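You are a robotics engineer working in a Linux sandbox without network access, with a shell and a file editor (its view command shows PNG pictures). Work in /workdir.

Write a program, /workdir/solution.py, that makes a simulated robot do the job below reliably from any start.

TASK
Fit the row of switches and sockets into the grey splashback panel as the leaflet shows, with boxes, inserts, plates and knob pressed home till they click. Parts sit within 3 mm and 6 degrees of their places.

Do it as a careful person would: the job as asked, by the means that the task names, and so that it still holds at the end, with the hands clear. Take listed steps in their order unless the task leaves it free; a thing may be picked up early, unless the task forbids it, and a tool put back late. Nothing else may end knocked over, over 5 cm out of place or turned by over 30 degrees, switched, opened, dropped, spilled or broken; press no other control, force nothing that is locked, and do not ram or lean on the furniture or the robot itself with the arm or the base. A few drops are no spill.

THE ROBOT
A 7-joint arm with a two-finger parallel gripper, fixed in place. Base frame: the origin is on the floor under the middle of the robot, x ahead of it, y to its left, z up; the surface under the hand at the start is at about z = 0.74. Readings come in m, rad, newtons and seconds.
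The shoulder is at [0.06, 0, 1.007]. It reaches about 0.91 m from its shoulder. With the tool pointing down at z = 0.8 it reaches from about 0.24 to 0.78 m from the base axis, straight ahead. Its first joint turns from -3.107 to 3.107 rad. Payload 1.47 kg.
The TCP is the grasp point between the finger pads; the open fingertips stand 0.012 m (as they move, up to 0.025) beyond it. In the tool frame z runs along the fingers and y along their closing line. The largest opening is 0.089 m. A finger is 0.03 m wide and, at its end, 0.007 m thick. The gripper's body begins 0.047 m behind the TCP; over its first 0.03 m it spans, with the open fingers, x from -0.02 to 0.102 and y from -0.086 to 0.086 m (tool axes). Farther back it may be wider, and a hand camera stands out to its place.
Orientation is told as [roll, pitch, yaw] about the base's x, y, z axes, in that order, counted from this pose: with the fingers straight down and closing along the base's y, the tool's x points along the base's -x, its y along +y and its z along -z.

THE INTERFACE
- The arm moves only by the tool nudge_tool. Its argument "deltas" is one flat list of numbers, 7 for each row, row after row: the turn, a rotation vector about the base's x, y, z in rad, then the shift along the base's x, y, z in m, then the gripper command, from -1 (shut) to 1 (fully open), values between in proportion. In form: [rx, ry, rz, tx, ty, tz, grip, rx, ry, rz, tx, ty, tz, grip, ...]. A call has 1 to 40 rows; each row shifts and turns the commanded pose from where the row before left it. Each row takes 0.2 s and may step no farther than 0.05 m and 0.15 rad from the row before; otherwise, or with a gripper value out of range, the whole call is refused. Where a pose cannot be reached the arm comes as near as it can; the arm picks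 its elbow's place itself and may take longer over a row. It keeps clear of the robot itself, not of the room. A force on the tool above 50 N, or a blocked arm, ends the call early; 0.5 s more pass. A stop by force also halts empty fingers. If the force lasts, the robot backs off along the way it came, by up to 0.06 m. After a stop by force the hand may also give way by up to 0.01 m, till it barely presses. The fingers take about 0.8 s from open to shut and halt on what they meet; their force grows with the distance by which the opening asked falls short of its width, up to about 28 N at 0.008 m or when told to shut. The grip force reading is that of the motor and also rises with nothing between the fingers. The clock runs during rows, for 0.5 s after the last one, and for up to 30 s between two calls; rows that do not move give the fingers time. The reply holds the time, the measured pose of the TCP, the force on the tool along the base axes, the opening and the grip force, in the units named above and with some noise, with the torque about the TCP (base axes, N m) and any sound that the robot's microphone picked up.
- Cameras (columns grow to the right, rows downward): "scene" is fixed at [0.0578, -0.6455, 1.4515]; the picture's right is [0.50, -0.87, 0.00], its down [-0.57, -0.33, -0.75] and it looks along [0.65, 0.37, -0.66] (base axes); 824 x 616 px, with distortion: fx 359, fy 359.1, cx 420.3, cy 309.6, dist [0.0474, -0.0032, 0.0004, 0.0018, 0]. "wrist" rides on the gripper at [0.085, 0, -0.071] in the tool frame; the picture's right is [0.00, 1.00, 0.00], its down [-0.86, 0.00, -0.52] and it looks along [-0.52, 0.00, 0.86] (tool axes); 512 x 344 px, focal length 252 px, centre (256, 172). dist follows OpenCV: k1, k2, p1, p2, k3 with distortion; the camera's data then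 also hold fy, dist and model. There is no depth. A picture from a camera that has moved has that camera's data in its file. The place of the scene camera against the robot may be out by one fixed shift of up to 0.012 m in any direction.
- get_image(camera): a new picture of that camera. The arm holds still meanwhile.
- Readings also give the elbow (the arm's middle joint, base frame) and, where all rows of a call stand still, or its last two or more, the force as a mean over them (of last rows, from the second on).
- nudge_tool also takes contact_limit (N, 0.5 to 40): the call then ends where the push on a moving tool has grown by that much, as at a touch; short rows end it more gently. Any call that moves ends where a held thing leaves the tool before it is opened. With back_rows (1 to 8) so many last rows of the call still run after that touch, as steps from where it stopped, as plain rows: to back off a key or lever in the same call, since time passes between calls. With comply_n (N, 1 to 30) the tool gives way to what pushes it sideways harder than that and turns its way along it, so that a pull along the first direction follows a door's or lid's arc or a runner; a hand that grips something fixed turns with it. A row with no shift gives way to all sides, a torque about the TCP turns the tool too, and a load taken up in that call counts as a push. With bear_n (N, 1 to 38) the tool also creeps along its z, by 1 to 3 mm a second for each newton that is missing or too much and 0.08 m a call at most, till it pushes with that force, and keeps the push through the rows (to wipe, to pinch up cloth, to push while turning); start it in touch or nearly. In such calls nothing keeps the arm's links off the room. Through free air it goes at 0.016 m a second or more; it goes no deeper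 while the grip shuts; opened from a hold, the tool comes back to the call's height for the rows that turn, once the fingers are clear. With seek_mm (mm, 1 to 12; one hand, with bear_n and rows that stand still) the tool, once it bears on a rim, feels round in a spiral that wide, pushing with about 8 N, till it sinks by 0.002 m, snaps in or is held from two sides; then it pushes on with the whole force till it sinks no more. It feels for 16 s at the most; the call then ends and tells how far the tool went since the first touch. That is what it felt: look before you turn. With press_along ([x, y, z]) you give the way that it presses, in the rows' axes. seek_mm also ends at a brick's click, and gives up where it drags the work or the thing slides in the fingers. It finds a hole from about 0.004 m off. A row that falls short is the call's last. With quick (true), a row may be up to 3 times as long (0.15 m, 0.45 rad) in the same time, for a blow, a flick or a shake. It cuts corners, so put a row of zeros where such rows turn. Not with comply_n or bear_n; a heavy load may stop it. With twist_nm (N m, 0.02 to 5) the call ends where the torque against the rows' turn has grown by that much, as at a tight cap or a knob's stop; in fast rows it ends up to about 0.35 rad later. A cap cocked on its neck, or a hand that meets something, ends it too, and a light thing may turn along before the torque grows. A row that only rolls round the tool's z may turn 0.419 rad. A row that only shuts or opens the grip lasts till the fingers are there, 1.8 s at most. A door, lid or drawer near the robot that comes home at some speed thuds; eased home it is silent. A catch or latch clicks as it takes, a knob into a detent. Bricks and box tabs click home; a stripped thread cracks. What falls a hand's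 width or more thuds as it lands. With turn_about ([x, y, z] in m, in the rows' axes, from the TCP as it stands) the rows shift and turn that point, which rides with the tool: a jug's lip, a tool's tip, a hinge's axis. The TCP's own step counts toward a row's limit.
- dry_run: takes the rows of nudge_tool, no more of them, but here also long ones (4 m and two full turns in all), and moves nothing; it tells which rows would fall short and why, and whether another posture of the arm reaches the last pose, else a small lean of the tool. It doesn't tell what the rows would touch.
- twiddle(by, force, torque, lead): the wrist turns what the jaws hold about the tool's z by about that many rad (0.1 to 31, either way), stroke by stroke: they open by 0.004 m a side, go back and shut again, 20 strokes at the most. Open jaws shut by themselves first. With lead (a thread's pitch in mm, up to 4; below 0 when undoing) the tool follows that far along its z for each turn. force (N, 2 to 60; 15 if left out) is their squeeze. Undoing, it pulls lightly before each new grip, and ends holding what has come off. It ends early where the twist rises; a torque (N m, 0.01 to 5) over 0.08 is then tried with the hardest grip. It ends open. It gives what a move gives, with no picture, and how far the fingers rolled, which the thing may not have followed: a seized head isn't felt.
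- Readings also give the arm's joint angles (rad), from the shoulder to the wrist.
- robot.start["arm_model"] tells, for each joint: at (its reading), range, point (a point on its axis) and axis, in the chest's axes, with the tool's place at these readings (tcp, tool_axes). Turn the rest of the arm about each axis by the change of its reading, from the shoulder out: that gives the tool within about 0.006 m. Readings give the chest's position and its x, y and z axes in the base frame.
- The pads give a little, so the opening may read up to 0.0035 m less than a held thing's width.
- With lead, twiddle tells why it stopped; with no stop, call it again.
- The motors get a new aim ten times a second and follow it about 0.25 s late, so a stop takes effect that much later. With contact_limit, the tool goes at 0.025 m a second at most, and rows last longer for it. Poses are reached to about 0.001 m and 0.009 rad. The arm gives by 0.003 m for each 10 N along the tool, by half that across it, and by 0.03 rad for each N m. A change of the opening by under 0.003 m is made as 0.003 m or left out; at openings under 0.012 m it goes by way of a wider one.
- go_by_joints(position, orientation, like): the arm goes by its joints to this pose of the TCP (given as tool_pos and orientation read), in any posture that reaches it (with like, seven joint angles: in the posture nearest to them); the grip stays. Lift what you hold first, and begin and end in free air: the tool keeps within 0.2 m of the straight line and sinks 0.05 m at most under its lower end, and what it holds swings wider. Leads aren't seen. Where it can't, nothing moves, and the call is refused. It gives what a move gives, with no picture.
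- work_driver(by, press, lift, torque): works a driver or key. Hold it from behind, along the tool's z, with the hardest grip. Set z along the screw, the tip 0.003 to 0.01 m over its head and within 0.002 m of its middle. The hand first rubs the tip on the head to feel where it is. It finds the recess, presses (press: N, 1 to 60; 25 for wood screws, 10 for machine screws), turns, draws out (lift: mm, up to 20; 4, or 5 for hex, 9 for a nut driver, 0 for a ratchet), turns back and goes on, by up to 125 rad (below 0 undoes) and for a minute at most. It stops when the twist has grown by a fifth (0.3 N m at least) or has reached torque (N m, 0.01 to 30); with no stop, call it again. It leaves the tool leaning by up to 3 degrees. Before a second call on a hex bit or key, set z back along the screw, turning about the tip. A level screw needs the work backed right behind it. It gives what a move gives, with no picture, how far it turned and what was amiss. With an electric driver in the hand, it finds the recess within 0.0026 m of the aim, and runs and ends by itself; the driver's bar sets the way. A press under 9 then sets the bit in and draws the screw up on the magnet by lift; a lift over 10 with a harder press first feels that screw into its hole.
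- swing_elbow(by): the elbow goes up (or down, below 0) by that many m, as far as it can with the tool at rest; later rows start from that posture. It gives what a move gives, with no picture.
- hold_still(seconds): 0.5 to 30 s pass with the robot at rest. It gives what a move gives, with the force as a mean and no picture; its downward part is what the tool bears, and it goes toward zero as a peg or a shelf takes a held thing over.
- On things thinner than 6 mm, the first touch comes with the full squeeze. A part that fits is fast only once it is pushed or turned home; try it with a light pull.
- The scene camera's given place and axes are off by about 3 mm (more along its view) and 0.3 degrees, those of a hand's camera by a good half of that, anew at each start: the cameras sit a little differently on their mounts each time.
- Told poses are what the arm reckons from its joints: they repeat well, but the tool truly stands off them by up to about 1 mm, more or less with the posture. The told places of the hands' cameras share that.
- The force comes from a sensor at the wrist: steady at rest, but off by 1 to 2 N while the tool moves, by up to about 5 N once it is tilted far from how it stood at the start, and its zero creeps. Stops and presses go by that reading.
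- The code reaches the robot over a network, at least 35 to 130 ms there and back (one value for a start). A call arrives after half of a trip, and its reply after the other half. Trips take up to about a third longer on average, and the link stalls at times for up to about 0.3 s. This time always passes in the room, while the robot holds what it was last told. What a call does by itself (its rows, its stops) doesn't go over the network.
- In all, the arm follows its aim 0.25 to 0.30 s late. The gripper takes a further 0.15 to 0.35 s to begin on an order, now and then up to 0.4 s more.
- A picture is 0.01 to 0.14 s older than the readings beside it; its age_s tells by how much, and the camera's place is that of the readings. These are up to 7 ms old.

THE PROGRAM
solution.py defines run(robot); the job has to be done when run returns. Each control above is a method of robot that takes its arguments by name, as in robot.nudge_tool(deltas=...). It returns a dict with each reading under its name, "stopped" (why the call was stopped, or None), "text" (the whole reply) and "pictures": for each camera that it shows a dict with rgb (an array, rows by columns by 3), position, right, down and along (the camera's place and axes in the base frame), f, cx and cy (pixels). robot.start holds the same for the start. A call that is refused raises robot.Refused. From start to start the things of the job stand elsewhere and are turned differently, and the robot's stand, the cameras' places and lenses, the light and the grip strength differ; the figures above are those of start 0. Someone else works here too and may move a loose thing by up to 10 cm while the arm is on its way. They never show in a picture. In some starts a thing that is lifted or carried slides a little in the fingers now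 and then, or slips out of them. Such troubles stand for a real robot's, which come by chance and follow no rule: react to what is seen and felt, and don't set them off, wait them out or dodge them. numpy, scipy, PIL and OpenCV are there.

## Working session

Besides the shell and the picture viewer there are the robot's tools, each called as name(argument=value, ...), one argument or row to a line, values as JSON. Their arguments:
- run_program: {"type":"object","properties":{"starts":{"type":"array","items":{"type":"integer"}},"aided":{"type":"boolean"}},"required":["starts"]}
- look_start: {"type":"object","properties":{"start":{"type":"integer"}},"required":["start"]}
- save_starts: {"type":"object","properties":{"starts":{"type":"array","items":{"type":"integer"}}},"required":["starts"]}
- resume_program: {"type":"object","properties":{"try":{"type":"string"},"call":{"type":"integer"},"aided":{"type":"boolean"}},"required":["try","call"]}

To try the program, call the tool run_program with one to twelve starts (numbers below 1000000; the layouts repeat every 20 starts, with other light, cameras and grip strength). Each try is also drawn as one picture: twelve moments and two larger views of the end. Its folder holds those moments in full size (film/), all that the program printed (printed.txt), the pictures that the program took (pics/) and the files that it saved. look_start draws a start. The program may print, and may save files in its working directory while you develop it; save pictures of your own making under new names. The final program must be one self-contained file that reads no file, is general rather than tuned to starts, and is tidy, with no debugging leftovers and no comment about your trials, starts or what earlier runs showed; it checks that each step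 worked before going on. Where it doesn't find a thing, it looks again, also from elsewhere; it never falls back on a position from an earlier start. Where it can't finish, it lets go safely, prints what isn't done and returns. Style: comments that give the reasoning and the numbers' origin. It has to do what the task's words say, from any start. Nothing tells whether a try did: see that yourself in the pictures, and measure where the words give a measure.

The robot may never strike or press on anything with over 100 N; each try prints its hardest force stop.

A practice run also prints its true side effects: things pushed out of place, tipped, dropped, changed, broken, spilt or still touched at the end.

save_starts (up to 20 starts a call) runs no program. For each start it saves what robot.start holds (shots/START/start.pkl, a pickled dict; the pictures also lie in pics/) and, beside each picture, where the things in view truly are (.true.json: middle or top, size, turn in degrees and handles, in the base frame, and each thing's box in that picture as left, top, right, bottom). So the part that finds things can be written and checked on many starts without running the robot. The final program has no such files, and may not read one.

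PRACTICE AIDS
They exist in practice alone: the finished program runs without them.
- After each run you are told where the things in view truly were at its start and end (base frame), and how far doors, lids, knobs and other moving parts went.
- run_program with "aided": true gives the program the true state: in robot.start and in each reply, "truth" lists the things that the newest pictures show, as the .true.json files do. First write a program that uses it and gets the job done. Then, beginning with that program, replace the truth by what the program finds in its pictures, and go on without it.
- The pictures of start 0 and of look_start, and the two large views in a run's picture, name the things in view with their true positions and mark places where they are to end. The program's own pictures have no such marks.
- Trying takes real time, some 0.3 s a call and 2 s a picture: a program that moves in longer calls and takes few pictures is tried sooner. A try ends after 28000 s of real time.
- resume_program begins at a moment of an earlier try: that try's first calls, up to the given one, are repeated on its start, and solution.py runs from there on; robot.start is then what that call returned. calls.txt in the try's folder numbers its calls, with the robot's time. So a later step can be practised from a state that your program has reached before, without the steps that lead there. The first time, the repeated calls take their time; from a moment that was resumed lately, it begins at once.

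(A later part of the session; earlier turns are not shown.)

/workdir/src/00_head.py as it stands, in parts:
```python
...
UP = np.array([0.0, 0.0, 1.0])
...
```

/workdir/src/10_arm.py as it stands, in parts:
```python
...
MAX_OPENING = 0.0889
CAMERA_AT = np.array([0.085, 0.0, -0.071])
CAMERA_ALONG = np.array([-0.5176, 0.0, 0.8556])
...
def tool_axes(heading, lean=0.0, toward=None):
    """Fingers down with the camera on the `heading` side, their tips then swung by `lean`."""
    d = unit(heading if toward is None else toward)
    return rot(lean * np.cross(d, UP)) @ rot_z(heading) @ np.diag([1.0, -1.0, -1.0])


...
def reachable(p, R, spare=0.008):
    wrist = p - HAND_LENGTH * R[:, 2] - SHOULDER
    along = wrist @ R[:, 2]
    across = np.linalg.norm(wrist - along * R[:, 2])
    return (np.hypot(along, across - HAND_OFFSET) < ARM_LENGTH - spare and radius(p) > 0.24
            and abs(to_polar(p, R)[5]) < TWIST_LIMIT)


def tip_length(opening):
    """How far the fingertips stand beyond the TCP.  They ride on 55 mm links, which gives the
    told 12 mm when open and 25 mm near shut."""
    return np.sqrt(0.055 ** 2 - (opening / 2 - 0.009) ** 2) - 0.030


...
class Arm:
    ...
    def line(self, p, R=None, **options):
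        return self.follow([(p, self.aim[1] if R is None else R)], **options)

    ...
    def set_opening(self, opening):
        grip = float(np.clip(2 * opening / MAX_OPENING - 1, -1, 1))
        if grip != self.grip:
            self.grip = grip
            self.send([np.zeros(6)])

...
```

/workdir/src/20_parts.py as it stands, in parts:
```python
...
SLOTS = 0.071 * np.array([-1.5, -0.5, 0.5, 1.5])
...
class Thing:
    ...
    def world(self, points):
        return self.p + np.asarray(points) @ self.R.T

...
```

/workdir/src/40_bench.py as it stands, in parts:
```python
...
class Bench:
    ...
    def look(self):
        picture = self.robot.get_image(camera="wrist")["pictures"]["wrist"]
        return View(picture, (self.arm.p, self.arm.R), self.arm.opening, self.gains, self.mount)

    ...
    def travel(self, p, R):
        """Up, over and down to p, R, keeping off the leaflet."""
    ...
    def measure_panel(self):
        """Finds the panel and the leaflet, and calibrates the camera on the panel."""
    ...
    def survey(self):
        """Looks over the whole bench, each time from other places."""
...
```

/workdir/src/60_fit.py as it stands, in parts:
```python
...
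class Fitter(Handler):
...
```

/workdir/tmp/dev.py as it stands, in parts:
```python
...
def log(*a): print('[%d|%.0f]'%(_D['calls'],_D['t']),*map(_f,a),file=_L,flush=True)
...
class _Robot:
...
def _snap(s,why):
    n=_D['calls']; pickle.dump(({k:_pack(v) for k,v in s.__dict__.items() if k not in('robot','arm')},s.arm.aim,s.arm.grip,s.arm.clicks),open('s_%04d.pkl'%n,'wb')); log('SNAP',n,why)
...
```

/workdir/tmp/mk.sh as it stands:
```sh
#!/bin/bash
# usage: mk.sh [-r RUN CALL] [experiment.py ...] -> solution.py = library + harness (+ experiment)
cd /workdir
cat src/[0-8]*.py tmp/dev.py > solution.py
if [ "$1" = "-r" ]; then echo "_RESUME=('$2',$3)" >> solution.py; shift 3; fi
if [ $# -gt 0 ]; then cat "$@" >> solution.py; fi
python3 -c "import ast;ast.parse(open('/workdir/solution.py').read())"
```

run_program(
  starts=[142,144,145,146,147,148,149,152,155,156,157,159],
  aided=true,
)

```text
start 142: the program ran to its end; ended at 691 s after 376 calls; force stops 0; side effects: none; picture: runs/038_start142/film.png
truly, at the start (base frame, m): cover frame middle [0.377, 0.16, 0.746], turned -39.0 degrees; flush box middle [0.219, 0.317, 0.758], turned -40.0 degrees; flush box middle [0.117, 0.376, 0.758], turned -49.0 degrees; flush box middle [0.264, 0.405, 0.758], turned 141.0 degrees; flush box middle [0.176, 0.46, 0.758], turned -25.0 degrees; red light switch insert middle [0.541, -0.053, 0.758], turned 103.0 degrees; blue dimmer insert middle [0.769, -0.045, 0.766], turned 70.0 degrees; black socket insert middle [0.651, 0.287, 0.758], turned 133.0 degrees; green aerial insert middle [0.704, -0.144, 0.758], turned 64.0 degrees; rocker plate middle [0.677, 0.022, 0.748], turned 154.0 degrees; dimmer plate middle [0.258, 0.684, 0.746],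 turned -119.0 degrees; socket plate middle [0.609, 0.127, 0.748], turned 0.0 degrees; aerial plate middle [0.263, 0.563, 0.748], turned -65.0 degrees; dimmer knob middle [0.718, 0.127, 0.747], turned 150.0 degrees
truly, at the end (base frame, m): cover frame middle [0.451, 0.281, 0.803], turned -45.0 degrees; blue dimmer insert middle [0.426, 0.307, 0.801], turned 135.0 degrees; black socket insert middle [0.476, 0.256, 0.793], turned 135.0 degrees; rocker plate middle [0.376, 0.357, 0.812], turned -45.0 degrees; dimmer plate middle [0.426, 0.307, 0.81], turned -135.0 degrees; socket plate middle [0.476, 0.256, 0.812], turned -45.0 degrees; aerial plate middle [0.526, 0.206, 0.812], turned -45.0 degrees; dimmer knob middle [0.426, 0.307, 0.824], turned -176.0 degrees; leaflet middle [0.69, 0.492, 0.873], turned -42.0 degrees

start 144: the program ran to its end; ended at 714 s after 393 calls; force stops 0; side effects: none; picture: runs/038_start144/film.png
truly, at the start (base frame, m): cover frame middle [0.309, 0.232, 0.746], turned -44.0 degrees; flush box middle [0.431, 0.452, 0.758], turned 41.0 degrees; flush box middle [0.006, 0.522, 0.758], turned 167.0 degrees; flush box middle [0.229, 0.567, 0.758], turned -75.0 degrees; flush box middle [0.103, 0.44, 0.758], turned 126.0 degrees; red light switch insert middle [0.478, 0.082, 0.758], turned -19.0 degrees; blue dimmer insert middle [0.524, 0.37, 0.766], turned -62.0 degrees; black socket insert middle [0.749, 0.044, 0.758], turned 39.0 degrees; green aerial insert middle [0.536, -0.021, 0.758], turned -94.0 degrees; rocker plate middle [0.644, 0.102, 0.748], turned -32.0 degrees; dimmer plate middle [0.379, 0.545, 0.746], turned -37.0 degrees; socket plate middle [0.7, 0.187, 0.748], turned -150.0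 degrees; aerial plate middle [0.179, 0.691, 0.748], turned -104.0 degrees; dimmer knob middle [0.545, 0.235, 0.747], turned -118.0 degrees
truly, at the end (base frame, m): cover frame middle [0.381, 0.353, 0.803], turned -45.0 degrees; blue dimmer insert middle [0.355, 0.377, 0.801], turned -45.0 degrees; black socket insert middle [0.406, 0.327, 0.793], turned 136.0 degrees; green aerial insert middle [0.456, 0.277, 0.793], turned -45.0 degrees; rocker plate middle [0.305, 0.427, 0.812], turned -45.0 degrees; dimmer plate middle [0.355, 0.377, 0.81], turned -45.0 degrees; socket plate middle [0.406, 0.327, 0.812], turned -45.0 degrees; aerial plate middle [0.456, 0.277, 0.812], turned 135.0 degrees; dimmer knob middle [0.355, 0.377, 0.824], turned -27.0 degrees; leaflet middle [0.545, 0.644, 0.873], turned -47.0 degrees
the red insert slipped out of the fingers
the black insert slipped out of the fingers

start 145: the program ran to its end; ended at 728 s after 392 calls; force stops 0; side effects: none; picture: runs/038_start145/film.png
truly, at the start (base frame, m): cover frame middle [0.272, 0.281, 0.746], turned -45.0 degrees; flush box middle [0.057, 0.448, 0.758], turned -92.0 degrees; flush box middle [-0.036, 0.537, 0.758], turned -30.0 degrees; flush box middle [0.416, 0.482, 0.758], turned 136.0 degrees; flush box middle [0.245, 0.546, 0.758], turned -124.0 degrees; red light switch insert middle [0.554, 0.338, 0.758], turned 143.0 degrees; blue dimmer insert middle [0.418, 0.081, 0.766], turned -77.0 degrees; black socket insert middle [0.6, 0.209, 0.758], turned -175.0 degrees; green aerial insert middle [0.496, -0.021, 0.758], turned 69.0 degrees; rocker plate middle [0.735, 0.283, 0.748], turned -133.0 degrees; dimmer plate middle [0.052, 0.635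, 0.746], turned -119.0 degrees; socket plate middle [0.749, 0.107, 0.748], turned -151.0 degrees; aerial plate middle [0.213, 0.788, 0.748], turned 4.0 degrees; dimmer knob middle [0.562, 0.038, 0.747], turned -160.0 degrees; leaflet middle [0.61, 0.592, 0.873], turned -48.0 degrees
truly, at the end (base frame, m): cover frame middle [0.38, 0.352, 0.803], turned -45.0 degrees; blue dimmer insert middle [0.355, 0.377, 0.801], turned -45.0 degrees; rocker plate middle [0.305, 0.427, 0.812], turned -45.0 degrees; dimmer plate middle [0.355, 0.377, 0.81], turned -135.0 degrees; socket plate middle [0.406, 0.327, 0.812], turned -45.0 degrees; aerial plate middle [0.456, 0.277, 0.812], turned -45.0 degrees; dimmer knob middle [0.355, 0.377, 0.824], turned -119.0 degrees; leaflet middle [0.61, 0.592, 0.873], turned -48.0 degrees

start 146: the program ran to its end; ended at 395 s after 192 calls; force stops 0; side effects: row dimmer on the floor; picture: runs/038_start146/film.png
truly, at the start (base frame, m): cover frame middle [0.399, 0.234, 0.746], turned -49.0 degrees; flush box middle [0.192, 0.384, 0.758], turned -128.0 degrees; flush box middle [0.077, 0.542, 0.758], turned 150.0 degrees; flush box middle [0.168, 0.591, 0.758], turned 35.0 degrees; flush box middle [0.277, 0.619, 0.758], turned -140.0 degrees; red light switch insert middle [0.622, 0.406, 0.758], turned -164.0 degrees; blue dimmer insert middle [0.597, 0.056, 0.766], turned -124.0 degrees; black socket insert middle [0.645, 0.156, 0.758], turned 150.0 degrees; green aerial insert middle [0.696, -0.003, 0.758], turned -27.0 degrees; rocker plate middle [0.838, 0.084, 0.748], turned -105.0 degrees; dimmer plate middle [0.37, 0.515, 0.746], turned -120.0 degrees; socket plate middle [0.748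, 0.19, 0.748], turned -54.0 degrees; aerial plate middle [0.243, 0.467, 0.748], turned 5.0 degrees; dimmer knob middle [0.777, -0.096, 0.747], turned -150.0 degrees
truly, at the end (base frame, m): cover frame middle [0.399, 0.234, 0.746], turned -49.0 degrees; flush box middle [0.461, 0.342, 0.78], turned 107.0 degrees; flush box middle [0.512, 0.292, 0.78], turned 0.0 degrees; flush box middle [0.562, 0.241, 0.78], turned -165.0 degrees; red light switch insert middle [0.411, 0.392, 0.793], turned 135.0 degrees; blue dimmer insert middle [0.868, 0.048, 0.024], turned 128.0 degrees; black socket insert middle [0.645, 0.156, 0.758], turned 150.0 degrees; green aerial insert middle [0.696, -0.003, 0.758], turned -27.0 degrees; rocker plate middle [0.838, 0.084, 0.748], turned -105.0 degrees; dimmer plate middle [0.37, 0.515, 0.746], turned -120.0 degrees; socket plate middle [0.748, 0.19, 0.748], turned -54.0 degrees; aerial plate middle [0.243, 0.467, 0.748], turned 5.0 degrees; dimmer knob middle [0.777, -0.096, 0.747], turned -150.0 degrees; leaflet middle [0.698, 0.577, 0.873], turned -41.0 degrees
the blue insert slipped out of the fingers
the blue insert is not to be found

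start 147: the program ran to its end; ended at 786 s after 435 calls; force stops 0; side effects: none; picture: runs/038_start147/film.png
truly, at the start (base frame, m): cover frame middle [0.437, 0.261, 0.746], turned -48.0 degrees; flush box middle [0.201, 0.443, 0.758], turned -41.0 degrees; flush box middle [0.267, 0.655, 0.758], turned 41.0 degrees; flush box middle [0.497, 0.542, 0.758], turned 49.0 degrees; flush box middle [0.077, 0.603, 0.758], turned 168.0 degrees; red light switch insert middle [0.668, 0.212, 0.758], turned 147.0 degrees; blue dimmer insert middle [0.604, 0.095, 0.766], turned -147.0 degrees; black socket insert middle [0.825, 0.268, 0.758], turned 72.0 degrees; green aerial insert middle [0.856, 0.09, 0.758], turned -105.0 degrees; rocker plate middle [0.726, 0.109, 0.748], turned -18.0 degrees; dimmer plate middle [0.421, 0.655, 0.746], turned -97.0 degrees; socket plate middle [0.789, -0.069, 0.748], turned 4.0 degrees; aerial plate middle [0.279, 0.516, 0.748], turned 3.0 degrees; dimmer knob middle [0.732, 0.005, 0.747], turned -44.0 degrees
truly, at the end (base frame, m): cover frame middle [0.486, 0.388, 0.803], turned -45.0 degrees; red light switch insert middle [0.411, 0.463, 0.793], turned 135.0 degrees; blue dimmer insert middle [0.461, 0.413, 0.801], turned -135.0 degrees; black socket insert middle [0.512, 0.362, 0.793], turned 135.0 degrees; rocker plate middle [0.411, 0.463, 0.812], turned -45.0 degrees; dimmer plate middle [0.461, 0.413, 0.81], turned -135.0 degrees; socket plate middle [0.512, 0.362, 0.812], turned 135.0 degrees; aerial plate middle [0.562, 0.312, 0.812], turned -45.0 degrees; dimmer knob middle [0.461, 0.413, 0.824], turned 0.0 degrees; leaflet middle [0.659, 0.666, 0.873], turned -46.0 degrees
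the fingers did not take the box as they should
the rocker plate slipped out of the fingers

start 148: the program ran to its end; ended at 707 s after 397 calls; force stops 0; side effects: none; picture: runs/038_start148/film.png
truly, at the start (base frame, m): cover frame middle [0.293, 0.235, 0.746], turned -43.0 degrees; flush box middle [0.076, 0.43, 0.758], turned 96.0 degrees; flush box middle [-0.004, 0.699, 0.758], turned -171.0 degrees; flush box middle [0.247, 0.543, 0.758], turned -151.0 degrees; flush box middle [0.376, 0.506, 0.758], turned -139.0 degrees; red light switch insert middle [0.5, 0.156, 0.758], turned -47.0 degrees; blue dimmer insert middle [0.539, -0.046, 0.766], turned 19.0 degrees; black socket insert middle [0.689, -0.018, 0.758], turned -130.0 degrees; green aerial insert middle [0.729, 0.157, 0.758], turned 82.0 degrees; rocker plate middle [0.481, 0.044, 0.748], turned 105.0 degrees; dimmer plate middle [0.322, 0.618, 0.746], turned -141.0 degrees; socket plate middle [0.637, 0.271, 0.748], turned -144.0 degrees; aerial plate middle [0.173, 0.626, 0.748], turned -33.0 degrees; dimmer knob middle [0.637, 0.125, 0.747], turned -105.0 degrees; leaflet middle [0.641, 0.509, 0.873], turned -48.0 degrees
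truly, at the end (base frame, m): cover frame middle [0.38, 0.352, 0.803], turned -45.0 degrees; blue dimmer insert middle [0.355, 0.377, 0.801], turned 45.0 degrees; black socket insert middle [0.406, 0.327, 0.793], turned -45.0 degrees; rocker plate middle [0.305, 0.427, 0.812], turned -45.0 degrees; dimmer plate middle [0.355, 0.377, 0.81], turned 135.0 degrees; socket plate middle [0.406, 0.327, 0.812], turned -45.0 degrees; aerial plate middle [0.456, 0.277, 0.812], turned -45.0 degrees; dimmer knob middle [0.355, 0.377, 0.824], turned -71.0 degrees; leaflet middle [0.641, 0.509, 0.873], turned -48.0 degrees
the fingers did not take the dimmer plate as they should

start 149: the program ran to its end; ended at 750 s after 401 calls; force stops 0; side effects: none; picture: runs/038_start149/film.png
truly, at the start (base frame, m): cover frame middle [0.277, 0.226, 0.746], turned -50.0 degrees; flush box middle [0.122, 0.393, 0.758], turned -62.0 degrees; flush box middle [0.181, 0.537, 0.758], turned 121.0 degrees; flush box middle [0.291, 0.766, 0.758], turned -124.0 degrees; flush box middle [0.104, 0.777, 0.758], turned 35.0 degrees; red light switch insert middle [0.523, 0.202, 0.758], turned -119.0 degrees; blue dimmer insert middle [0.623, 0.121, 0.766], turned -132.0 degrees; black socket insert middle [0.747, 0.167, 0.758], turned 109.0 degrees; green aerial insert middle [0.451, 0.055, 0.758], turned -38.0 degrees; rocker plate middle [0.488, 0.457, 0.748], turned -116.0 degrees; dimmer plate middle [0.347, 0.578, 0.746], turned -22.0 degrees; socket plate middle [0.588, 0.33, 0.748], turned 160.0 degrees; aerial plate middle [0.14, 0.662, 0.748], turned 91.0 degrees; dimmer knob middle [0.562, 0.042, 0.747], turned 18.0 degrees
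truly, at the end (base frame, m): cover frame middle [0.345, 0.387, 0.803], turned -45.0 degrees; red light switch insert middle [0.27, 0.463, 0.793], turned -45.0 degrees; blue dimmer insert middle [0.32, 0.413, 0.801], turned -135.0 degrees; rocker plate middle [0.27, 0.463, 0.812], turned -45.0 degrees; dimmer plate middle [0.32, 0.413, 0.81], turned -45.0 degrees; socket plate middle [0.37, 0.362, 0.812], turned 135.0 degrees; aerial plate middle [0.42, 0.312, 0.812], turned 135.0 degrees; dimmer knob middle [0.32, 0.413, 0.824], turned 60.0 degrees; leaflet middle [0.55, 0.639, 0.873], turned -47.0 degrees

start 152: the program ran to its end; ended at 702 s after 400 calls; force stops 0; side effects: none; picture: runs/038_start152/film.png
truly, at the start (base frame, m): cover frame middle [0.285, 0.247, 0.746], turned -38.0 degrees; flush box middle [0.111, 0.377, 0.758], turned -135.0 degrees; flush box middle [0.216, 0.526, 0.758], turned 107.0 degrees; flush box middle [0.332, 0.578, 0.758], turned 110.0 degrees; flush box middle [0.141, 0.657, 0.758], turned 44.0 degrees; red light switch insert middle [0.455, 0.085, 0.758], turned -170.0 degrees; blue dimmer insert middle [0.649, 0.052, 0.766], turned 18.0 degrees; black socket insert middle [0.633, 0.223, 0.758], turned -79.0 degrees; green aerial insert middle [0.734, 0.172, 0.758], turned 128.0 degrees; rocker plate middle [0.525, 0.181, 0.748], turned 45.0 degrees; dimmer plate middle [-0.074, 0.615, 0.746], turned -43.0 degrees; socket plate middle [0.524, 0.436, 0.748], turned 173.0 degrees; aerial plate middle [0.037, 0.526, 0.748], turned -156.0 degrees; dimmer knob middle [0.613, -0.049, 0.747], turned 97.0 degrees
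truly, at the end (base frame, m): cover frame middle [0.381, 0.352, 0.803], turned -45.0 degrees; blue dimmer insert middle [0.355, 0.377, 0.801], turned 45.0 degrees; black socket insert middle [0.406, 0.327, 0.793], turned -45.0 degrees; rocker plate middle [0.305, 0.427, 0.812], turned -45.0 degrees; dimmer plate middle [0.355, 0.377, 0.81], turned -135.0 degrees; socket plate middle [0.406, 0.327, 0.812], turned 135.0 degrees; aerial plate middle [0.456, 0.277, 0.812], turned 135.0 degrees; dimmer knob middle [0.355, 0.377, 0.824], turned 144.0 degrees; leaflet middle [0.552, 0.646, 0.873], turned -47.0 degrees
the fingers did not take the box as they should
the green insert slipped out of the fingers
the green insert slipped out of the fingers

start 155: the program ran to its end; ended at 808 s after 434 calls; force stops 0; side effects: none; picture: runs/038_start155/film.png
truly, at the start (base frame, m): cover frame middle [0.477, -0.07, 0.746], turned -94.0 degrees; flush box middle [0.519, 0.159, 0.758], turned -73.0 degrees; flush box middle [0.465, 0.272, 0.758], turned 108.0 degrees; flush box middle [0.727, 0.085, 0.758], turned 115.0 degrees; flush box middle [0.529, 0.433, 0.758], turned 23.0 degrees; red light switch insert middle [0.47, -0.565, 0.758], turned 29.0 degrees; blue dimmer insert middle [0.464, -0.299, 0.766], turned 90.0 degrees; black socket insert middle [0.586, -0.405, 0.758], turned -63.0 degrees; green aerial insert middle [0.479, -0.45, 0.758], turned -4.0 degrees; rocker plate middle [0.748, -0.036, 0.748], turned -8.0 degrees; dimmer plate middle [0.663, 0.254, 0.746], turned 46.0 degrees; socket plate middle [0.718, -0.273, 0.748], turned 149.0 degrees; aerial plate middle [0.733, 0.381, 0.748], turned 75.0 degrees; dimmer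 knob middle [0.785, -0.442, 0.747], turned -159.0 degrees
truly, at the end (base frame, m): cover frame middle [0.618, -0.07, 0.803], turned -90.0 degrees; blue dimmer insert middle [0.618, -0.034, 0.801], turned 90.0 degrees; rocker plate middle [0.618, 0.037, 0.812], turned -90.0 degrees; dimmer plate middle [0.618, -0.034, 0.81], turned 0.0 degrees; socket plate middle [0.618, -0.105, 0.812], turned 90.0 degrees; aerial plate middle [0.618, -0.176, 0.812], turned 90.0 degrees; dimmer knob middle [0.618, -0.034, 0.824], turned -128.0 degrees; leaflet middle [0.913, -0.151, 0.873], turned -95.0 degrees
the fingers did not take the box as they should
the blue insert slipped out of the fingers

start 156: the program ran to its end; ended at 699 s after 384 calls; force stops 0; side effects: none; picture: runs/038_start156/film.png
truly, at the start (base frame, m): cover frame middle [0.454, 0.041, 0.746], turned -90.0 degrees; flush box middle [0.424, 0.292, 0.758], turned 142.0 degrees; flush box middle [0.426, 0.444, 0.758], turned 173.0 degrees; flush box middle [0.701, -0.085, 0.758], turned -21.0 degrees; flush box middle [0.523, 0.43, 0.758], turned 12.0 degrees; red light switch insert middle [0.556, -0.262, 0.758], turned 91.0 degrees; blue dimmer insert middle [0.414, -0.235, 0.766], turned 75.0 degrees; black socket insert middle [0.531, -0.385, 0.758], turned -94.0 degrees; green aerial insert middle [0.43, -0.351, 0.758], turned 14.0 degrees; rocker plate middle [0.642, -0.447, 0.748], turned 28.0 degrees; dimmer plate middle [0.593, 0.287, 0.746], turned 171.0 degrees; socket plate middle [0.662, -0.327, 0.748], turned -14.0 degrees; aerial plate middle [0.705, 0.281, 0.748], turned 169.0 degrees; dimmer knob middle [0.548, -0.482, 0.747], turned 139.0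 degrees
truly, at the end (base frame, m): cover frame middle [0.568, -0.02, 0.803], turned -90.0 degrees; rocker plate middle [0.568, 0.087, 0.812], turned -90.0 degrees; dimmer plate middle [0.568, 0.016, 0.81], turned 180.0 degrees; socket plate middle [0.568, -0.055, 0.812], turned 90.0 degrees; aerial plate middle [0.568, -0.126, 0.812], turned 91.0 degrees; dimmer knob middle [0.568, 0.016, 0.824], turned -176.0 degrees; leaflet middle [0.899, -0.029, 0.873], turned -95.0 degrees

start 157: the program ran to its end; ended at 711 s after 382 calls; force stops 0; side effects: none; picture: runs/038_start157/film.png
truly, at the start (base frame, m): cover frame middle [0.385, 0.08, 0.746], turned -99.0 degrees; flush box middle [0.376, 0.313, 0.758], turned 152.0 degrees; flush box middle [0.392, 0.423, 0.758], turned -173.0 degrees; flush box middle [0.553, 0.341, 0.758], turned -69.0 degrees; flush box middle [0.536, 0.481, 0.758], turned -149.0 degrees; red light switch insert middle [0.529, -0.22, 0.758], turned 45.0 degrees; blue dimmer insert middle [0.392, -0.232, 0.766], turned -99.0 degrees; black socket insert middle [0.447, -0.47, 0.758], turned 3.0 degrees; green aerial insert middle [0.388, -0.358, 0.758], turned 98.0 degrees; rocker plate middle [0.648, -0.347, 0.748], turned 31.0 degrees; dimmer plate middle [0.692, 0.358, 0.746], turned -22.0 degrees; socket plate middle [0.653, 0.102, 0.748], turned -48.0 degrees; aerial plate middle [0.399, 0.521, 0.748], turned -148.0 degrees; dimmer knob middle [0.62, -0.161, 0.747], turned -142.0 degrees
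truly, at the end (base frame, m): cover frame middle [0.518, 0.08, 0.803], turned 90.0 degrees; blue dimmer insert middle [0.518, 0.116, 0.801], turned -90.0 degrees; rocker plate middle [0.518, 0.187, 0.812], turned -90.0 degrees; dimmer plate middle [0.518, 0.116, 0.81], turned -90.0 degrees; socket plate middle [0.518, 0.045, 0.812], turned -90.0 degrees; aerial plate middle [0.518, -0.026, 0.812], turned 90.0 degrees; dimmer knob middle [0.518, 0.116, 0.824], turned -125.0 degrees; leaflet middle [0.831, 0.033, 0.873], turned -85.0 degrees
the fingers met something on their way to the rocker plate

start 159: the program ran to its end; ended at 776 s after 431 calls; force stops 0; side effects: none; picture: runs/038_start159/film.png
truly, at the start (base frame, m): cover frame middle [0.2, 0.319, 0.746], turned -42.0 degrees; flush box middle [0.022, 0.526, 0.758], turned -52.0 degrees; flush box middle [-0.112, 0.552, 0.758], turned 177.0 degrees; flush box middle [0.319, 0.613, 0.758], turned -54.0 degrees; flush box middle [0.022, 0.673, 0.758], turned -123.0 degrees; red light switch insert middle [0.641, 0.284, 0.758], turned -5.0 degrees; blue dimmer insert middle [0.446, 0.493, 0.766], turned 49.0 degrees; black socket insert middle [0.602, -0.035, 0.758], turned -54.0 degrees; green aerial insert middle [0.387, 0.193, 0.758], turned 166.0 degrees; rocker plate middle [0.675, 0.115, 0.748], turned 31.0 degrees; dimmer plate middle [0.122, 0.62, 0.746], turned 169.0 degrees; socket plate middle [0.518, 0.057, 0.748], turned -141.0 degrees; aerial plate middle [0.238, 0.734, 0.748], turned 32.0 degrees; dimmer knob middle [0.538, 0.431, 0.747], turned -47.0 degrees
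truly, at the end (base frame, m): cover frame middle [0.31, 0.423, 0.803], turned -45.0 degrees; blue dimmer insert middle [0.285, 0.448, 0.801], turned 45.0 degrees; black socket insert middle [0.335, 0.398, 0.793], turned -45.0 degrees; green aerial insert middle [0.385, 0.348, 0.793], turned 135.0 degrees; rocker plate middle [0.234, 0.498, 0.812], turned -45.0 degrees; dimmer plate middle [0.285, 0.448, 0.81], turned 135.0 degrees; socket plate middle [0.335, 0.398, 0.812], turned -45.0 degrees; aerial plate middle [0.385, 0.348, 0.812], turned -45.0 degrees; dimmer knob middle [0.285, 0.448, 0.824], turned -16.0 degrees; leaflet middle [0.503, 0.685, 0.873], turned -45.0 degrees
```

```bash
cd /workdir; for d in runs/038*; do echo == $d; grep -E "PRINT|DROP|TROUBLE|RESULT|heard|STOPPED|Error" $d/log.txt | cut -c1-170 | head -14; done
```

```text
== runs/038_start142
[376|691] RESULT fitted 14 bad [] real 572s
== runs/038_start144
[132|273] STOPPED nudge_tool stopped in row 6: the held thing left the tool; the commanded pose is now the measured one
[132|273] TROUBLE in measure_held the red insert slipped out of the fingers
[132|273] PRINT the red insert slipped out of the fingers
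[136|279] DROP at [193.6 -90.6  69. ] true-est [ 38.1   2.2 -69.2] yaw 18.8 tilt 0
[190|376] STOPPED nudge_tool stopped in row 5: the held thing left the tool; the commanded pose is now the measured one
[190|376] TROUBLE in measure_held the black insert slipped out of the fingers
[190|376] PRINT the black insert slipped out of the fingers
[194|383] DROP at [429.1  49.   45.1] true-est [ 32.3   8.  -45.3] yaw -6.5 tilt 0
[393|714] RESULT fitted 14 bad [] real 592s
== runs/038_start145
[392|728] RESULT fitted 14 bad [] real 603s
== runs/038_start146
[146|300] STOPPED nudge_tool stopped in row 9: the held thing left the tool; the commanded pose is now the measured one
[146|300] TROUBLE in measure_held the blue insert slipped out of the fingers
[146|300] PRINT the blue insert slipped out of the fingers
[148|302] heard thud, thud
[150|305] DROP at [152.3 -75.9  71.2] true-est [ 307.3  156.2 -813.1] yaw 44.0 tilt 0
[190|388] PRINT the blue insert is not to be found
[192|395] RESULT fitted 5 bad ['cover frame', 'rocker plate', 'dimmer plate', 'socket plate', 'aerial plate', 'knob'] real 387s
== runs/038_start147
[91|187] TROUBLE in grip the fingers did not take the box as they should
[91|187] PRINT the fingers did not take the box as they should
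[289|535] STOPPED nudge_tool stopped in row 9: the held thing left the tool; the commanded pose is now the measured one
[289|535] TROUBLE in measure_held the rocker plate slipped out of the fingers
[289|535] PRINT the rocker plate slipped out of the fingers
[293|541] DROP at [248.6  -3.8  59.2] true-est [ 44.   -6.5 -58.2] yaw 0.2 tilt 0
[435|786] RESULT fitted 14 bad [] real 640s
== runs/038_start148
[280|522] TROUBLE in grip the fingers did not take the dimmer plate as they should
[280|522] PRINT the fingers did not take the dimmer plate as they should
[318|582] STOPPED nudge_tool stopped in row 2: the held thing left the tool; the commanded pose is now the measured one
[397|707] RESULT fitted 14 bad [] real 587s
== runs/038_start149
[401|750] RESULT fitted 14 bad [] real 603s
== runs/038_start152
[97|186] TROUBLE in grip the fingers did not take the box as they should
[97|186] PRINT the fingers did not take the box as they should
[218|405] STOPPED nudge_tool stopped in row 7: the held thing left the tool; the commanded pose is now the measured one
[218|405] TROUBLE in measure_held the green insert slipped out of the fingers
[218|405] PRINT the green insert slipped out of the fingers
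[222|410] DROP at [305.6  87.   45.2] true-est [ 15.9  40.  -45.1] yaw -1.5 tilt 0
[229|422] STOPPED nudge_tool stopped in row 5: the held thing left the tool; the commanded pose is now the measured one
[229|422] TROUBLE in measure_held the green insert slipped out of the fingers
[229|422] PRINT the green insert slipped out of the fingers
[233|429] DROP at [290.  104.1  45. ] true-est [ 28.6  22.9 -44.9] yaw 7.9 tilt 0
[400|702] RESULT fitted 14 bad [] real 590s
== runs/038_start155
[139|281] TROUBLE in grip the fingers did not take the box as they should
[139|281] PRINT the fingers did not take the box as they should
[194|390] STOPPED nudge_tool stopped in row 5: the held thing left the tool; the commanded pose is now the measured one
[194|390] TROUBLE in measure_held the blue insert slipped out of the fingers
[194|390] PRINT the blue insert slipped out of the fingers
[198|396] DROP at [ 188.4 -133.3   60.9] true-est [ 22.7 -33.3 -61.3] yaw 0.0 tilt 0
[434|808] RESULT fitted 14 bad [] real 657s
== runs/038_start156
[384|699] RESULT fitted 14 bad [] real 589s
== runs/038_start157
[248|488] TROUBLE in grip the fingers met something on their way to the rocker plate
[248|488] PRINT the fingers met something on their way to the rocker plate
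[382|710] RESULT fitted 14 bad [] real 596s
== runs/038_start159
[431|776] RESULT fitted 14 bad [] real 652s
```

View /workdir/runs/038_start146/film.png

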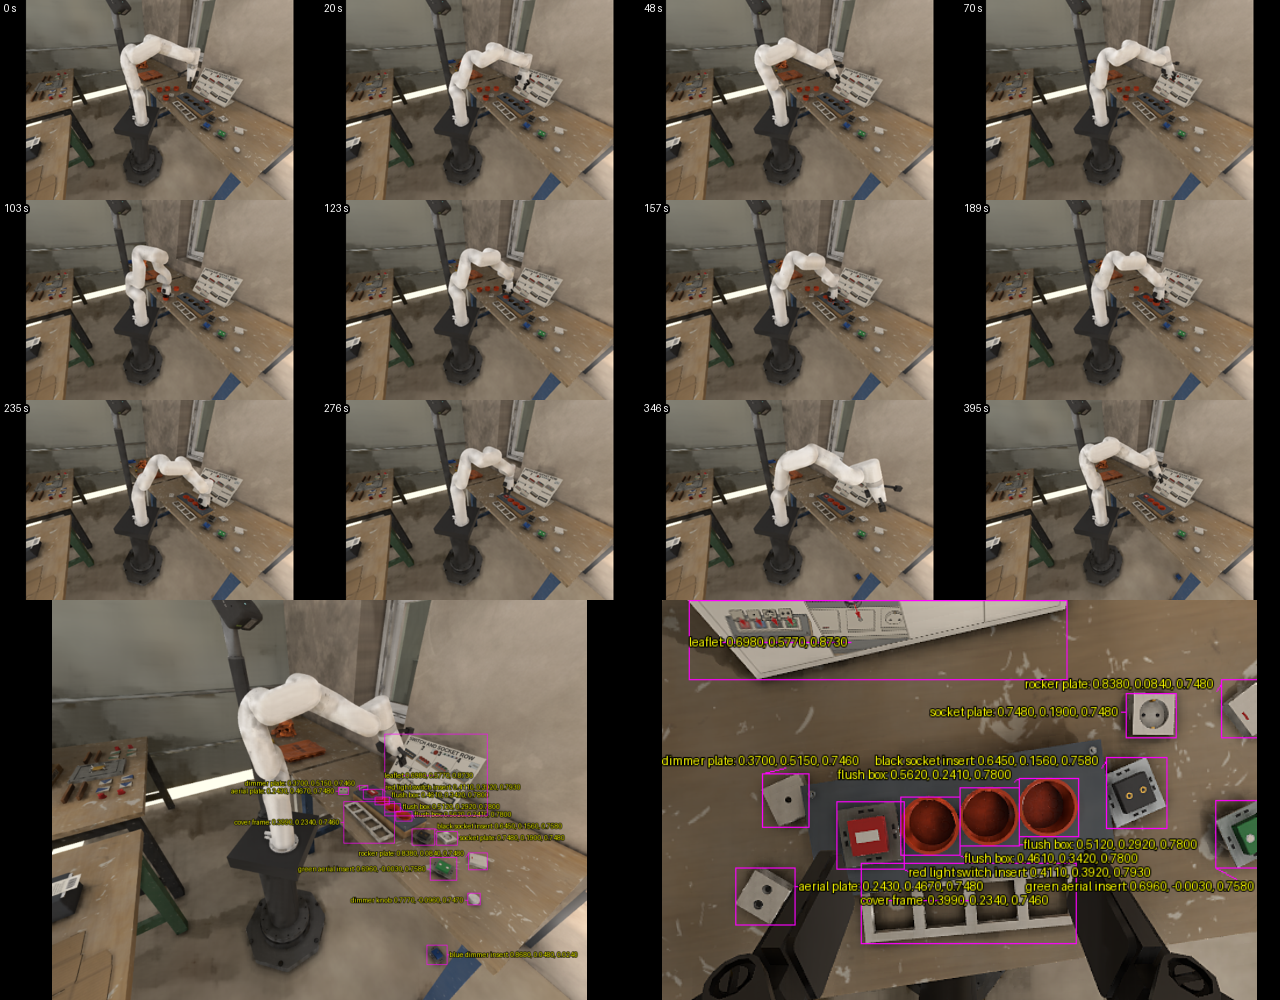

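```bash
cd /workdir; tmp/L 038_start146 . 220 | tail -32; sed -n 140,152p runs/038_start146/calls.txt | cut -c1-250; ls runs/038_start146/film runs/038_start146/pics | head -60
```

```text
[113|244] SNAP 113 fit_part red insert
[116|248] approach #22 red insert score 0.95 true-est [0.1 0.6 0.1] yaw -0.2 tilt 0 r 0.69 lean 0.00 twist 1.23 open 58 upright 4.5s
[120|258]   grip 42.0 F [ 0.2 -0.4 -0.1] q [ 0.5  1.   0.3  1.  -0.3  1.1 -1.1]
[122|262]   match 0.7838 0.7838
[122|262]   held #23 True shift [-0.6  0.5  0.4] turn [ 1.7  6.1 -0.5] true-est [-0.8  1.2  0.7] yaw -0.2 tilt 0 open 42.0
[128|270]    try 1 [-0.4  0.5 49.1] 4.9157
[129|272]    try 1 [-0.1 -0.4 37. ] 2.9421
[129|272]   lower True [-0.1 -0.4  2. ] F [ 0.3 -0.9 -0.9]
[135|280]   touch 1.4021
[136|282]     bear 22.0000 0.8110 [-4.  -5.4 22.2]
[137|283]   proud -0.1003 5 5
[138|284]   pressed true-est [-0.3  0.1  0.1] yaw 0.0 tilt 0
[138|284] SNAP 138 fit_part blue insert
[141|289] approach #24 blue insert score 0.89 true-est [-0.5 -0.1  0.1] yaw 0.0 tilt 0 r 0.54 lean 0.00 twist -0.70 open 58 upright 4.4s
[145|298]   grip 42.0 F [ 0.4 -0.3  0. ] q [ 0.2  0.5 -0.1  1.9  0.1  0.7  0.6]
[146|300] STOPPED nudge_tool stopped in row 9: the held thing left the tool; the commanded pose is now the measured one
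[146|300] TROUBLE in measure_held the blue insert slipped out of the fingers
[146|300] PRINT the blue insert slipped out of the fingers
[148|302] heard thud, thud
[150|305] DROP at [152.3 -75.9  71.2] true-est [ 307.3  156.2 -813.1] yaw 44.0 tilt 0
[150|305] SNAP 150 fit_part blue insert
[170|346] survey 43s [('knob', 0.25), ('knob', 0.38), ('cover', 0.71), ('cover', 0.39), ('knob', 0.24), ('aeria', 1.0), ('dimme', 0.69), ('black', 1.0), ('rocke', 0.98), ('green', 0.95), ('socke', 0.79), ('knob', 0.66)]
[190|388] survey 42s [('knob', 0.38), ('cover', 0.39), ('cover', 0.61), ('aeria', 0.98), ('dimme', 0.74), ('black', 0.98), ('socke', 0.83), ('knob', 0.38), ('knob', 1.0), ('rocke', 0.93), ('green', 0.79)]
[190|388] PRINT the blue insert is not to be found
[192|395] leaflet est-true [ -1.  -21.7  -3.1] yaw 0.3335
[192|395] final cover frame true-est [  -3.5 -120.1  -56.9] yaw -4.0 tilt 0 [0.74, 0.752]
[192|395] final rocker plate true-est [519.4  84.3 -63.5] yaw -60.0 tilt 0 [0.74, 0.755]
[192|395] final dimmer plate true-est [-187.3   58.   -64.2] yaw 15.0 tilt 0 [0.74, 0.752]
[192|395] final socket plate true-est [238.8  95.6 -63.6] yaw -9.0 tilt 0 [0.74, 0.755]
[192|395] final aerial plate true-est [-385.1  -65.7  -63.6] yaw 50.0 tilt 0 [0.74, 0.755]
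[192|395] final knob true-est [532.6 -86.1 -77.4] yaw 0.0 tilt 0 [0.74, 0.755]
[192|395] RESULT fitted 5 bad ['cover frame', 'rocker plate', 'dimmer plate', 'socket plate', 'aerial plate', 'knob'] real 387s
140 288.7 s nudge_tool
141 288.7 s get_image
142 291.4 s nudge_tool
143 292.6 s nudge_tool
144 295.6 s nudge_tool
145 297.5 s nudge_tool
146 299.7 s nudge_tool
147 300.6 s nudge_tool
148 302.4 s nudge_tool
149 305.0 s nudge_tool
150 305.0 s get_image
151 308.4 s nudge_tool
152 308.5 s get_image
runs/038_start146/film:
00_0s.png
01_20s.png
02_48s.png
03_70s.png
04_103s.png
05_123s.png
06_157s.png
07_189s.png
08_235s.png
09_276s.png
10_346s.png
11_395s.png

runs/038_start146/pics:
000_scene.json
000_scene.png
000_wrist.json
000_wrist.png
005_wrist.json
005_wrist.png
007_wrist.json
007_wrist.png
010_wrist.json
010_wrist.png
012_wrist.json
012_wrist.png
015_wrist.json
015_wrist.png
017_wrist.json
017_wrist.png
020_wrist.json
020_wrist.png
029_wrist.json
029_wrist.png
031_wrist.json
031_wrist.png
034_wrist.json
034_wrist.png
036_wrist.json
036_wrist.png
039_wrist.json
039_wrist.png
041_wrist.json
041_wrist.png
044_wrist.json
044_wrist.png
047_wrist.json
047_wrist.png
050_wrist.json
050_wrist.png
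052_wrist.json
052_wrist.png
055_wrist.json
055_wrist.png
078_wrist.json
078_wrist.png
101_wrist.json
101_wrist.png
123_wrist.json
```

```bash
cd /workdir; cat > tmp/e7.py <<'E'
def run(robot):
    r=robot
    def st(tag,rep):
        a=r.get_image(camera='wrist'); b=r.get_image(camera='scene')
        t=[t for t in (b.get('truth') or [])+(a.get('truth') or []) if 'blue' in t['name']]
        log(tag,rep['tool_pos'],rep['opening'],rep.get('finger_force'),rep.get('heard'),[(x['centre'],x['tilt']) for x in t])
    st('start',r.start)
    st('rise',r.nudge_tool(deltas=[0,0,0,0,0,0.03,-1]))
    st('open',r.nudge_tool(deltas=[0,0,0,0,0,0,1]))
E
tmp/mk.sh tmp/e7.py
```

```text
(no output)
```

resume_program(
  try="038_start146",
  call=146,
  aided=true,
)

```text
start 146: the program ran to its end; ended at 303 s after 8 calls; force stops 0; side effects: none; picture: runs/039_start146/film.png
truly, at the start (base frame, m): cover frame middle [0.399, 0.234, 0.746], turned -49.0 degrees; flush box middle [0.192, 0.384, 0.758], turned -128.0 degrees; flush box middle [0.077, 0.542, 0.758], turned 150.0 degrees; flush box middle [0.168, 0.591, 0.758], turned 35.0 degrees; flush box middle [0.277, 0.619, 0.758], turned -140.0 degrees; red light switch insert middle [0.622, 0.406, 0.758], turned -164.0 degrees; blue dimmer insert middle [0.597, 0.056, 0.766], turned -124.0 degrees; black socket insert middle [0.645, 0.156, 0.758], turned 150.0 degrees; green aerial insert middle [0.696, -0.003, 0.758], turned -27.0 degrees; rocker plate middle [0.838, 0.084, 0.748], turned -105.0 degrees; dimmer plate middle [0.37, 0.515, 0.746], turned -120.0 degrees; socket plate middle [0.748, 0.19, 0.748], turned -54.0 degrees; aerial plate middle [0.243, 0.467, 0.748], turned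 5.0 degrees; dimmer knob middle [0.777, -0.096, 0.747], turned -150.0 degrees
truly, at the end (base frame, m): cover frame middle [0.399, 0.234, 0.746], turned -49.0 degrees; flush box middle [0.411, 0.392, 0.78], turned -153.0 degrees; flush box middle [0.461, 0.342, 0.78], turned 107.0 degrees; flush box middle [0.512, 0.292, 0.78], turned 0.0 degrees; flush box middle [0.562, 0.241, 0.78], turned -165.0 degrees; red light switch insert middle [0.411, 0.392, 0.793], turned 135.0 degrees; blue dimmer insert middle [0.557, 0.087, 0.766], turned -110.0 degrees; black socket insert middle [0.645, 0.156, 0.758], turned 150.0 degrees; green aerial insert middle [0.696, -0.003, 0.758], turned -27.0 degrees; rocker plate middle [0.838, 0.084, 0.748], turned -105.0 degrees; dimmer plate middle [0.37, 0.515, 0.746], turned -120.0 degrees; socket plate middle [0.748, 0.19, 0.748], turned -54.0 degrees; aerial plate middle [0.243, 0.467, 0.748], turned 5.0 degrees; dimmer knob middle [0.777, -0.096, 0.747], turned -150.0 degrees; leaflet middle [0.698, 0.577, 0.873], turned -41.0 degrees
```

```bash
cd /workdir; tmp/L "" . 260; d=$(ls -d runs/* | tail -1); ls $d/pics; cat tmp/mont.py
```

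```text
[0|0] start [0.5403, 0.155, 0.8633] 0.0085 2.8000 None [([0.545, 0.155, 0.823], 0), ([0.546, 0.155, 0.824], 0)]
[0|0] rise [0.5401, 0.1551, 0.8932] 0.0060 27.1000 None [([0.546, 0.155, 0.854], 0), ([0.546, 0.155, 0.854], 0)]
[0|0] open [0.5398, 0.1548, 0.8934] 0.0888 0.2000 None [([0.557, 0.087, 0.766], 0), ([0.557, 0.087, 0.766], 0)]
180_wrist.json
180_wrist.png
181_scene.json
181_scene.png
183_wrist.json
183_wrist.png
184_scene.json
184_scene.png
186_wrist.json
186_wrist.png
187_scene.json
187_scene.png
import sys,cv2,numpy as np
def mont(files,out,cols=3,scale=1.0,labels=None):
    ims=[cv2.imread(f) if isinstance(f,str) else f for f in files]
    ims=[cv2.resize(i,None,fx=scale,fy=scale,interpolation=cv2.INTER_CUBIC if scale>1 else cv2.INTER_AREA) for i in ims]
    h=max(i.shape[0] for i in ims); w=max(i.shape[1] for i in ims)
    rows=(len(ims)+cols-1)//cols
    M=np.zeros((rows*h,cols*w,3),np.uint8)
    for k,i in enumerate(ims):
        if i.ndim==2: i=cv2.cvtColor(i,cv2.COLOR_GRAY2BGR)
        y,x=k//cols*h,k%cols*w
        M[y:y+i.shape[0],x:x+i.shape[1]]=i
        l=labels[k] if labels else (files[k].split('/')[-1][:-4] if isinstance(files[k],str) else str(k))
        cv2.putText(M,l,(x+4,y+14),0,0.45,(0,255,255),1)
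    cv2.imwrite(out,M)
if __name__=='__main__':
    mont(sys.argv[4:],sys.argv[1],int(sys.argv[2]),float(sys.argv[3]))
```

```bash
cd /workdir; cat > tmp/e8.py <<'E'
def run(robot):
    j=Fitter(_Robot(robot)); arm=j.arm
    j.measure_panel(); j.survey(); _snap(j,'measured')
    P=j.panel; c=P.world([SLOTS[2],0,0]); R=tool_axes(P.yaw+np.pi/2)
    arm.set_opening(0.0)
    j.travel(c+(0.07+tip_length(0))*UP,R)
    for z in (0.045,0.035,0.025,0.018,0.012,0.006,0.002):
        p=c+(z+tip_length(0))*UP
        ok=arm.line(p,R,step=0.002,contact_limit=4.0)
        if not ok: log('depth stop at',(arm.tip_height-P.p[2])*1e3); break
        out=[]
        for d in ([1,0,0],[-1,0,0],[0,1,0],[0,-1,0]):
            ok=arm.line(p+P.R@d*0.03,R,step=0.002,contact_limit=3.0)
            out.append(P.R.T@(arm.p-p)@d*1e3)
            arm.line(p,R,step=0.01)
        log('tip z',z*1e3,'free +x -x (tool y) +y -y (tool x)',np.array(out))
    arm.line(c+0.12*UP,R,step=0.01)
    for h in (0,np.pi):
        for lean in (0.0,0.5):
            R=tool_axes(P.yaw+np.pi/2+h*0.75,lean); p=P.world([-0.07,0,0.04])-R@(0.17*CAMERA_ALONG+CAMERA_AT)
            if reachable(p,R): arm.set_opening(MAX_OPENING); j.travel(p,R); j.look()
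E
tmp/mk.sh tmp/e8.py
```

```text
(no output)
```

run_program(
  starts=[131],
  aided=true,
)

```text
start 131: the program ran to its end; ended at 232 s after 116 calls; force stops 0; side effects: none; picture: runs/040_start131/film.png
truly, at the start (base frame, m): cover frame middle [0.365, -0.028, 0.746], turned -86.0 degrees; flush box middle [0.34, 0.197, 0.758], turned 81.0 degrees; flush box middle [0.525, 0.3, 0.758], turned 37.0 degrees; flush box middle [0.644, 0.186, 0.758], turned -179.0 degrees; flush box middle [0.468, 0.473, 0.758], turned 16.0 degrees; red light switch insert middle [0.664, -0.018, 0.758], turned 92.0 degrees; blue dimmer insert middle [0.354, -0.289, 0.766], turned 56.0 degrees; black socket insert middle [0.696, -0.422, 0.758], turned 83.0 degrees; green aerial insert middle [0.374, -0.442, 0.758], turned 86.0 degrees; rocker plate middle [0.549, -0.236, 0.748], turned -11.0 degrees; dimmer plate middle [0.524, 0.06, 0.746], turned 8.0 degrees; socket plate middle [0.521, -0.34, 0.748], turned -74.0 degrees; aerial plate middle [0.661, 0.311, 0.748], turned -147.0 degrees; dimmer knob middle [0.595, -0.515, 0.747], turned 31.0 degrees; leaflet middle [0.847, 0.007, 0.873], turned -83.0 degrees
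truly, at the end (base frame, m): cover frame middle [0.365, -0.028, 0.746], turned -86.0 degrees; flush box middle [0.34, 0.197, 0.758], turned 81.0 degrees; flush box middle [0.525, 0.3, 0.758], turned 37.0 degrees; flush box middle [0.644, 0.186, 0.758], turned -179.0 degrees; flush box middle [0.468, 0.473, 0.758], turned 16.0 degrees; red light switch insert middle [0.664, -0.018, 0.758], turned 92.0 degrees; blue dimmer insert middle [0.354, -0.289, 0.766], turned 56.0 degrees; black socket insert middle [0.696, -0.422, 0.758], turned 83.0 degrees; green aerial insert middle [0.374, -0.442, 0.758], turned 86.0 degrees; rocker plate middle [0.549, -0.236, 0.748], turned -11.0 degrees; dimmer plate middle [0.524, 0.06, 0.746], turned 8.0 degrees; socket plate middle [0.521, -0.34, 0.748], turned -74.0 degrees; aerial plate middle [0.661, 0.311, 0.748], turned -147.0 degrees; dimmer knob middle [0.595, -0.515, 0.747], turned 31.0 degrees; leaflet middle [0.847, 0.007, 0.873], turned -83.0 degrees
```

```bash
cd /workdir; tmp/L "" . 260; d=$(ls -d runs/* | tail -1); python3 tmp/mont.py tmp/a.png 2 1.3 $(ls $d/pics/*wrist.png | tail -4)
```

```text
[20|34] panel [517.3 -20.1 740.1] yaw -1.5711 mount [ 0.2  0.  -3.7  0.7  2.5  1.2] gains [ 95.8 100.  106.7] 19s
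[41|80] survey 41s [('blue ', 0.98), ('cover', 0.95), ('cover', 0.37), ('box', 0.87), ('knob', 0.4), ('knob', 0.5), ('knob', 0.35), ('box', 1.0), ('box', 0.95), ('box', 0.94), ('aeria', 1.0), ('red i', 0.92), ('black', 0.6), ('socke', 0.99), ('rocke', 0.85), (
[41|80] SNAP 41 measured
[52|109] tip z 45.0000 free +x -x (tool y) +y -y (tool x) [20.8 20.9 19.6 18.2]
[61|128] tip z 35.0000 free +x -x (tool y) +y -y (tool x) [20.5 20.6 19.4 18.4]
[70|147] tip z 25.0000 free +x -x (tool y) +y -y (tool x) [20.5 20.8 19.4 18.3]
[79|166] tip z 18.0000 free +x -x (tool y) +y -y (tool x) [20.7 20.9 19.5 18. ]
[88|184] tip z 12.0000 free +x -x (tool y) +y -y (tool x) [15.3 16.7 19.5 17.5]
[97|200] tip z 6.0000 free +x -x (tool y) +y -y (tool x) [10.9 10.3 19.4 17.5]
[106|216] tip z 2.0000 free +x -x (tool y) +y -y (tool x) [ 6.9  6.4 20.7 19.7]
```

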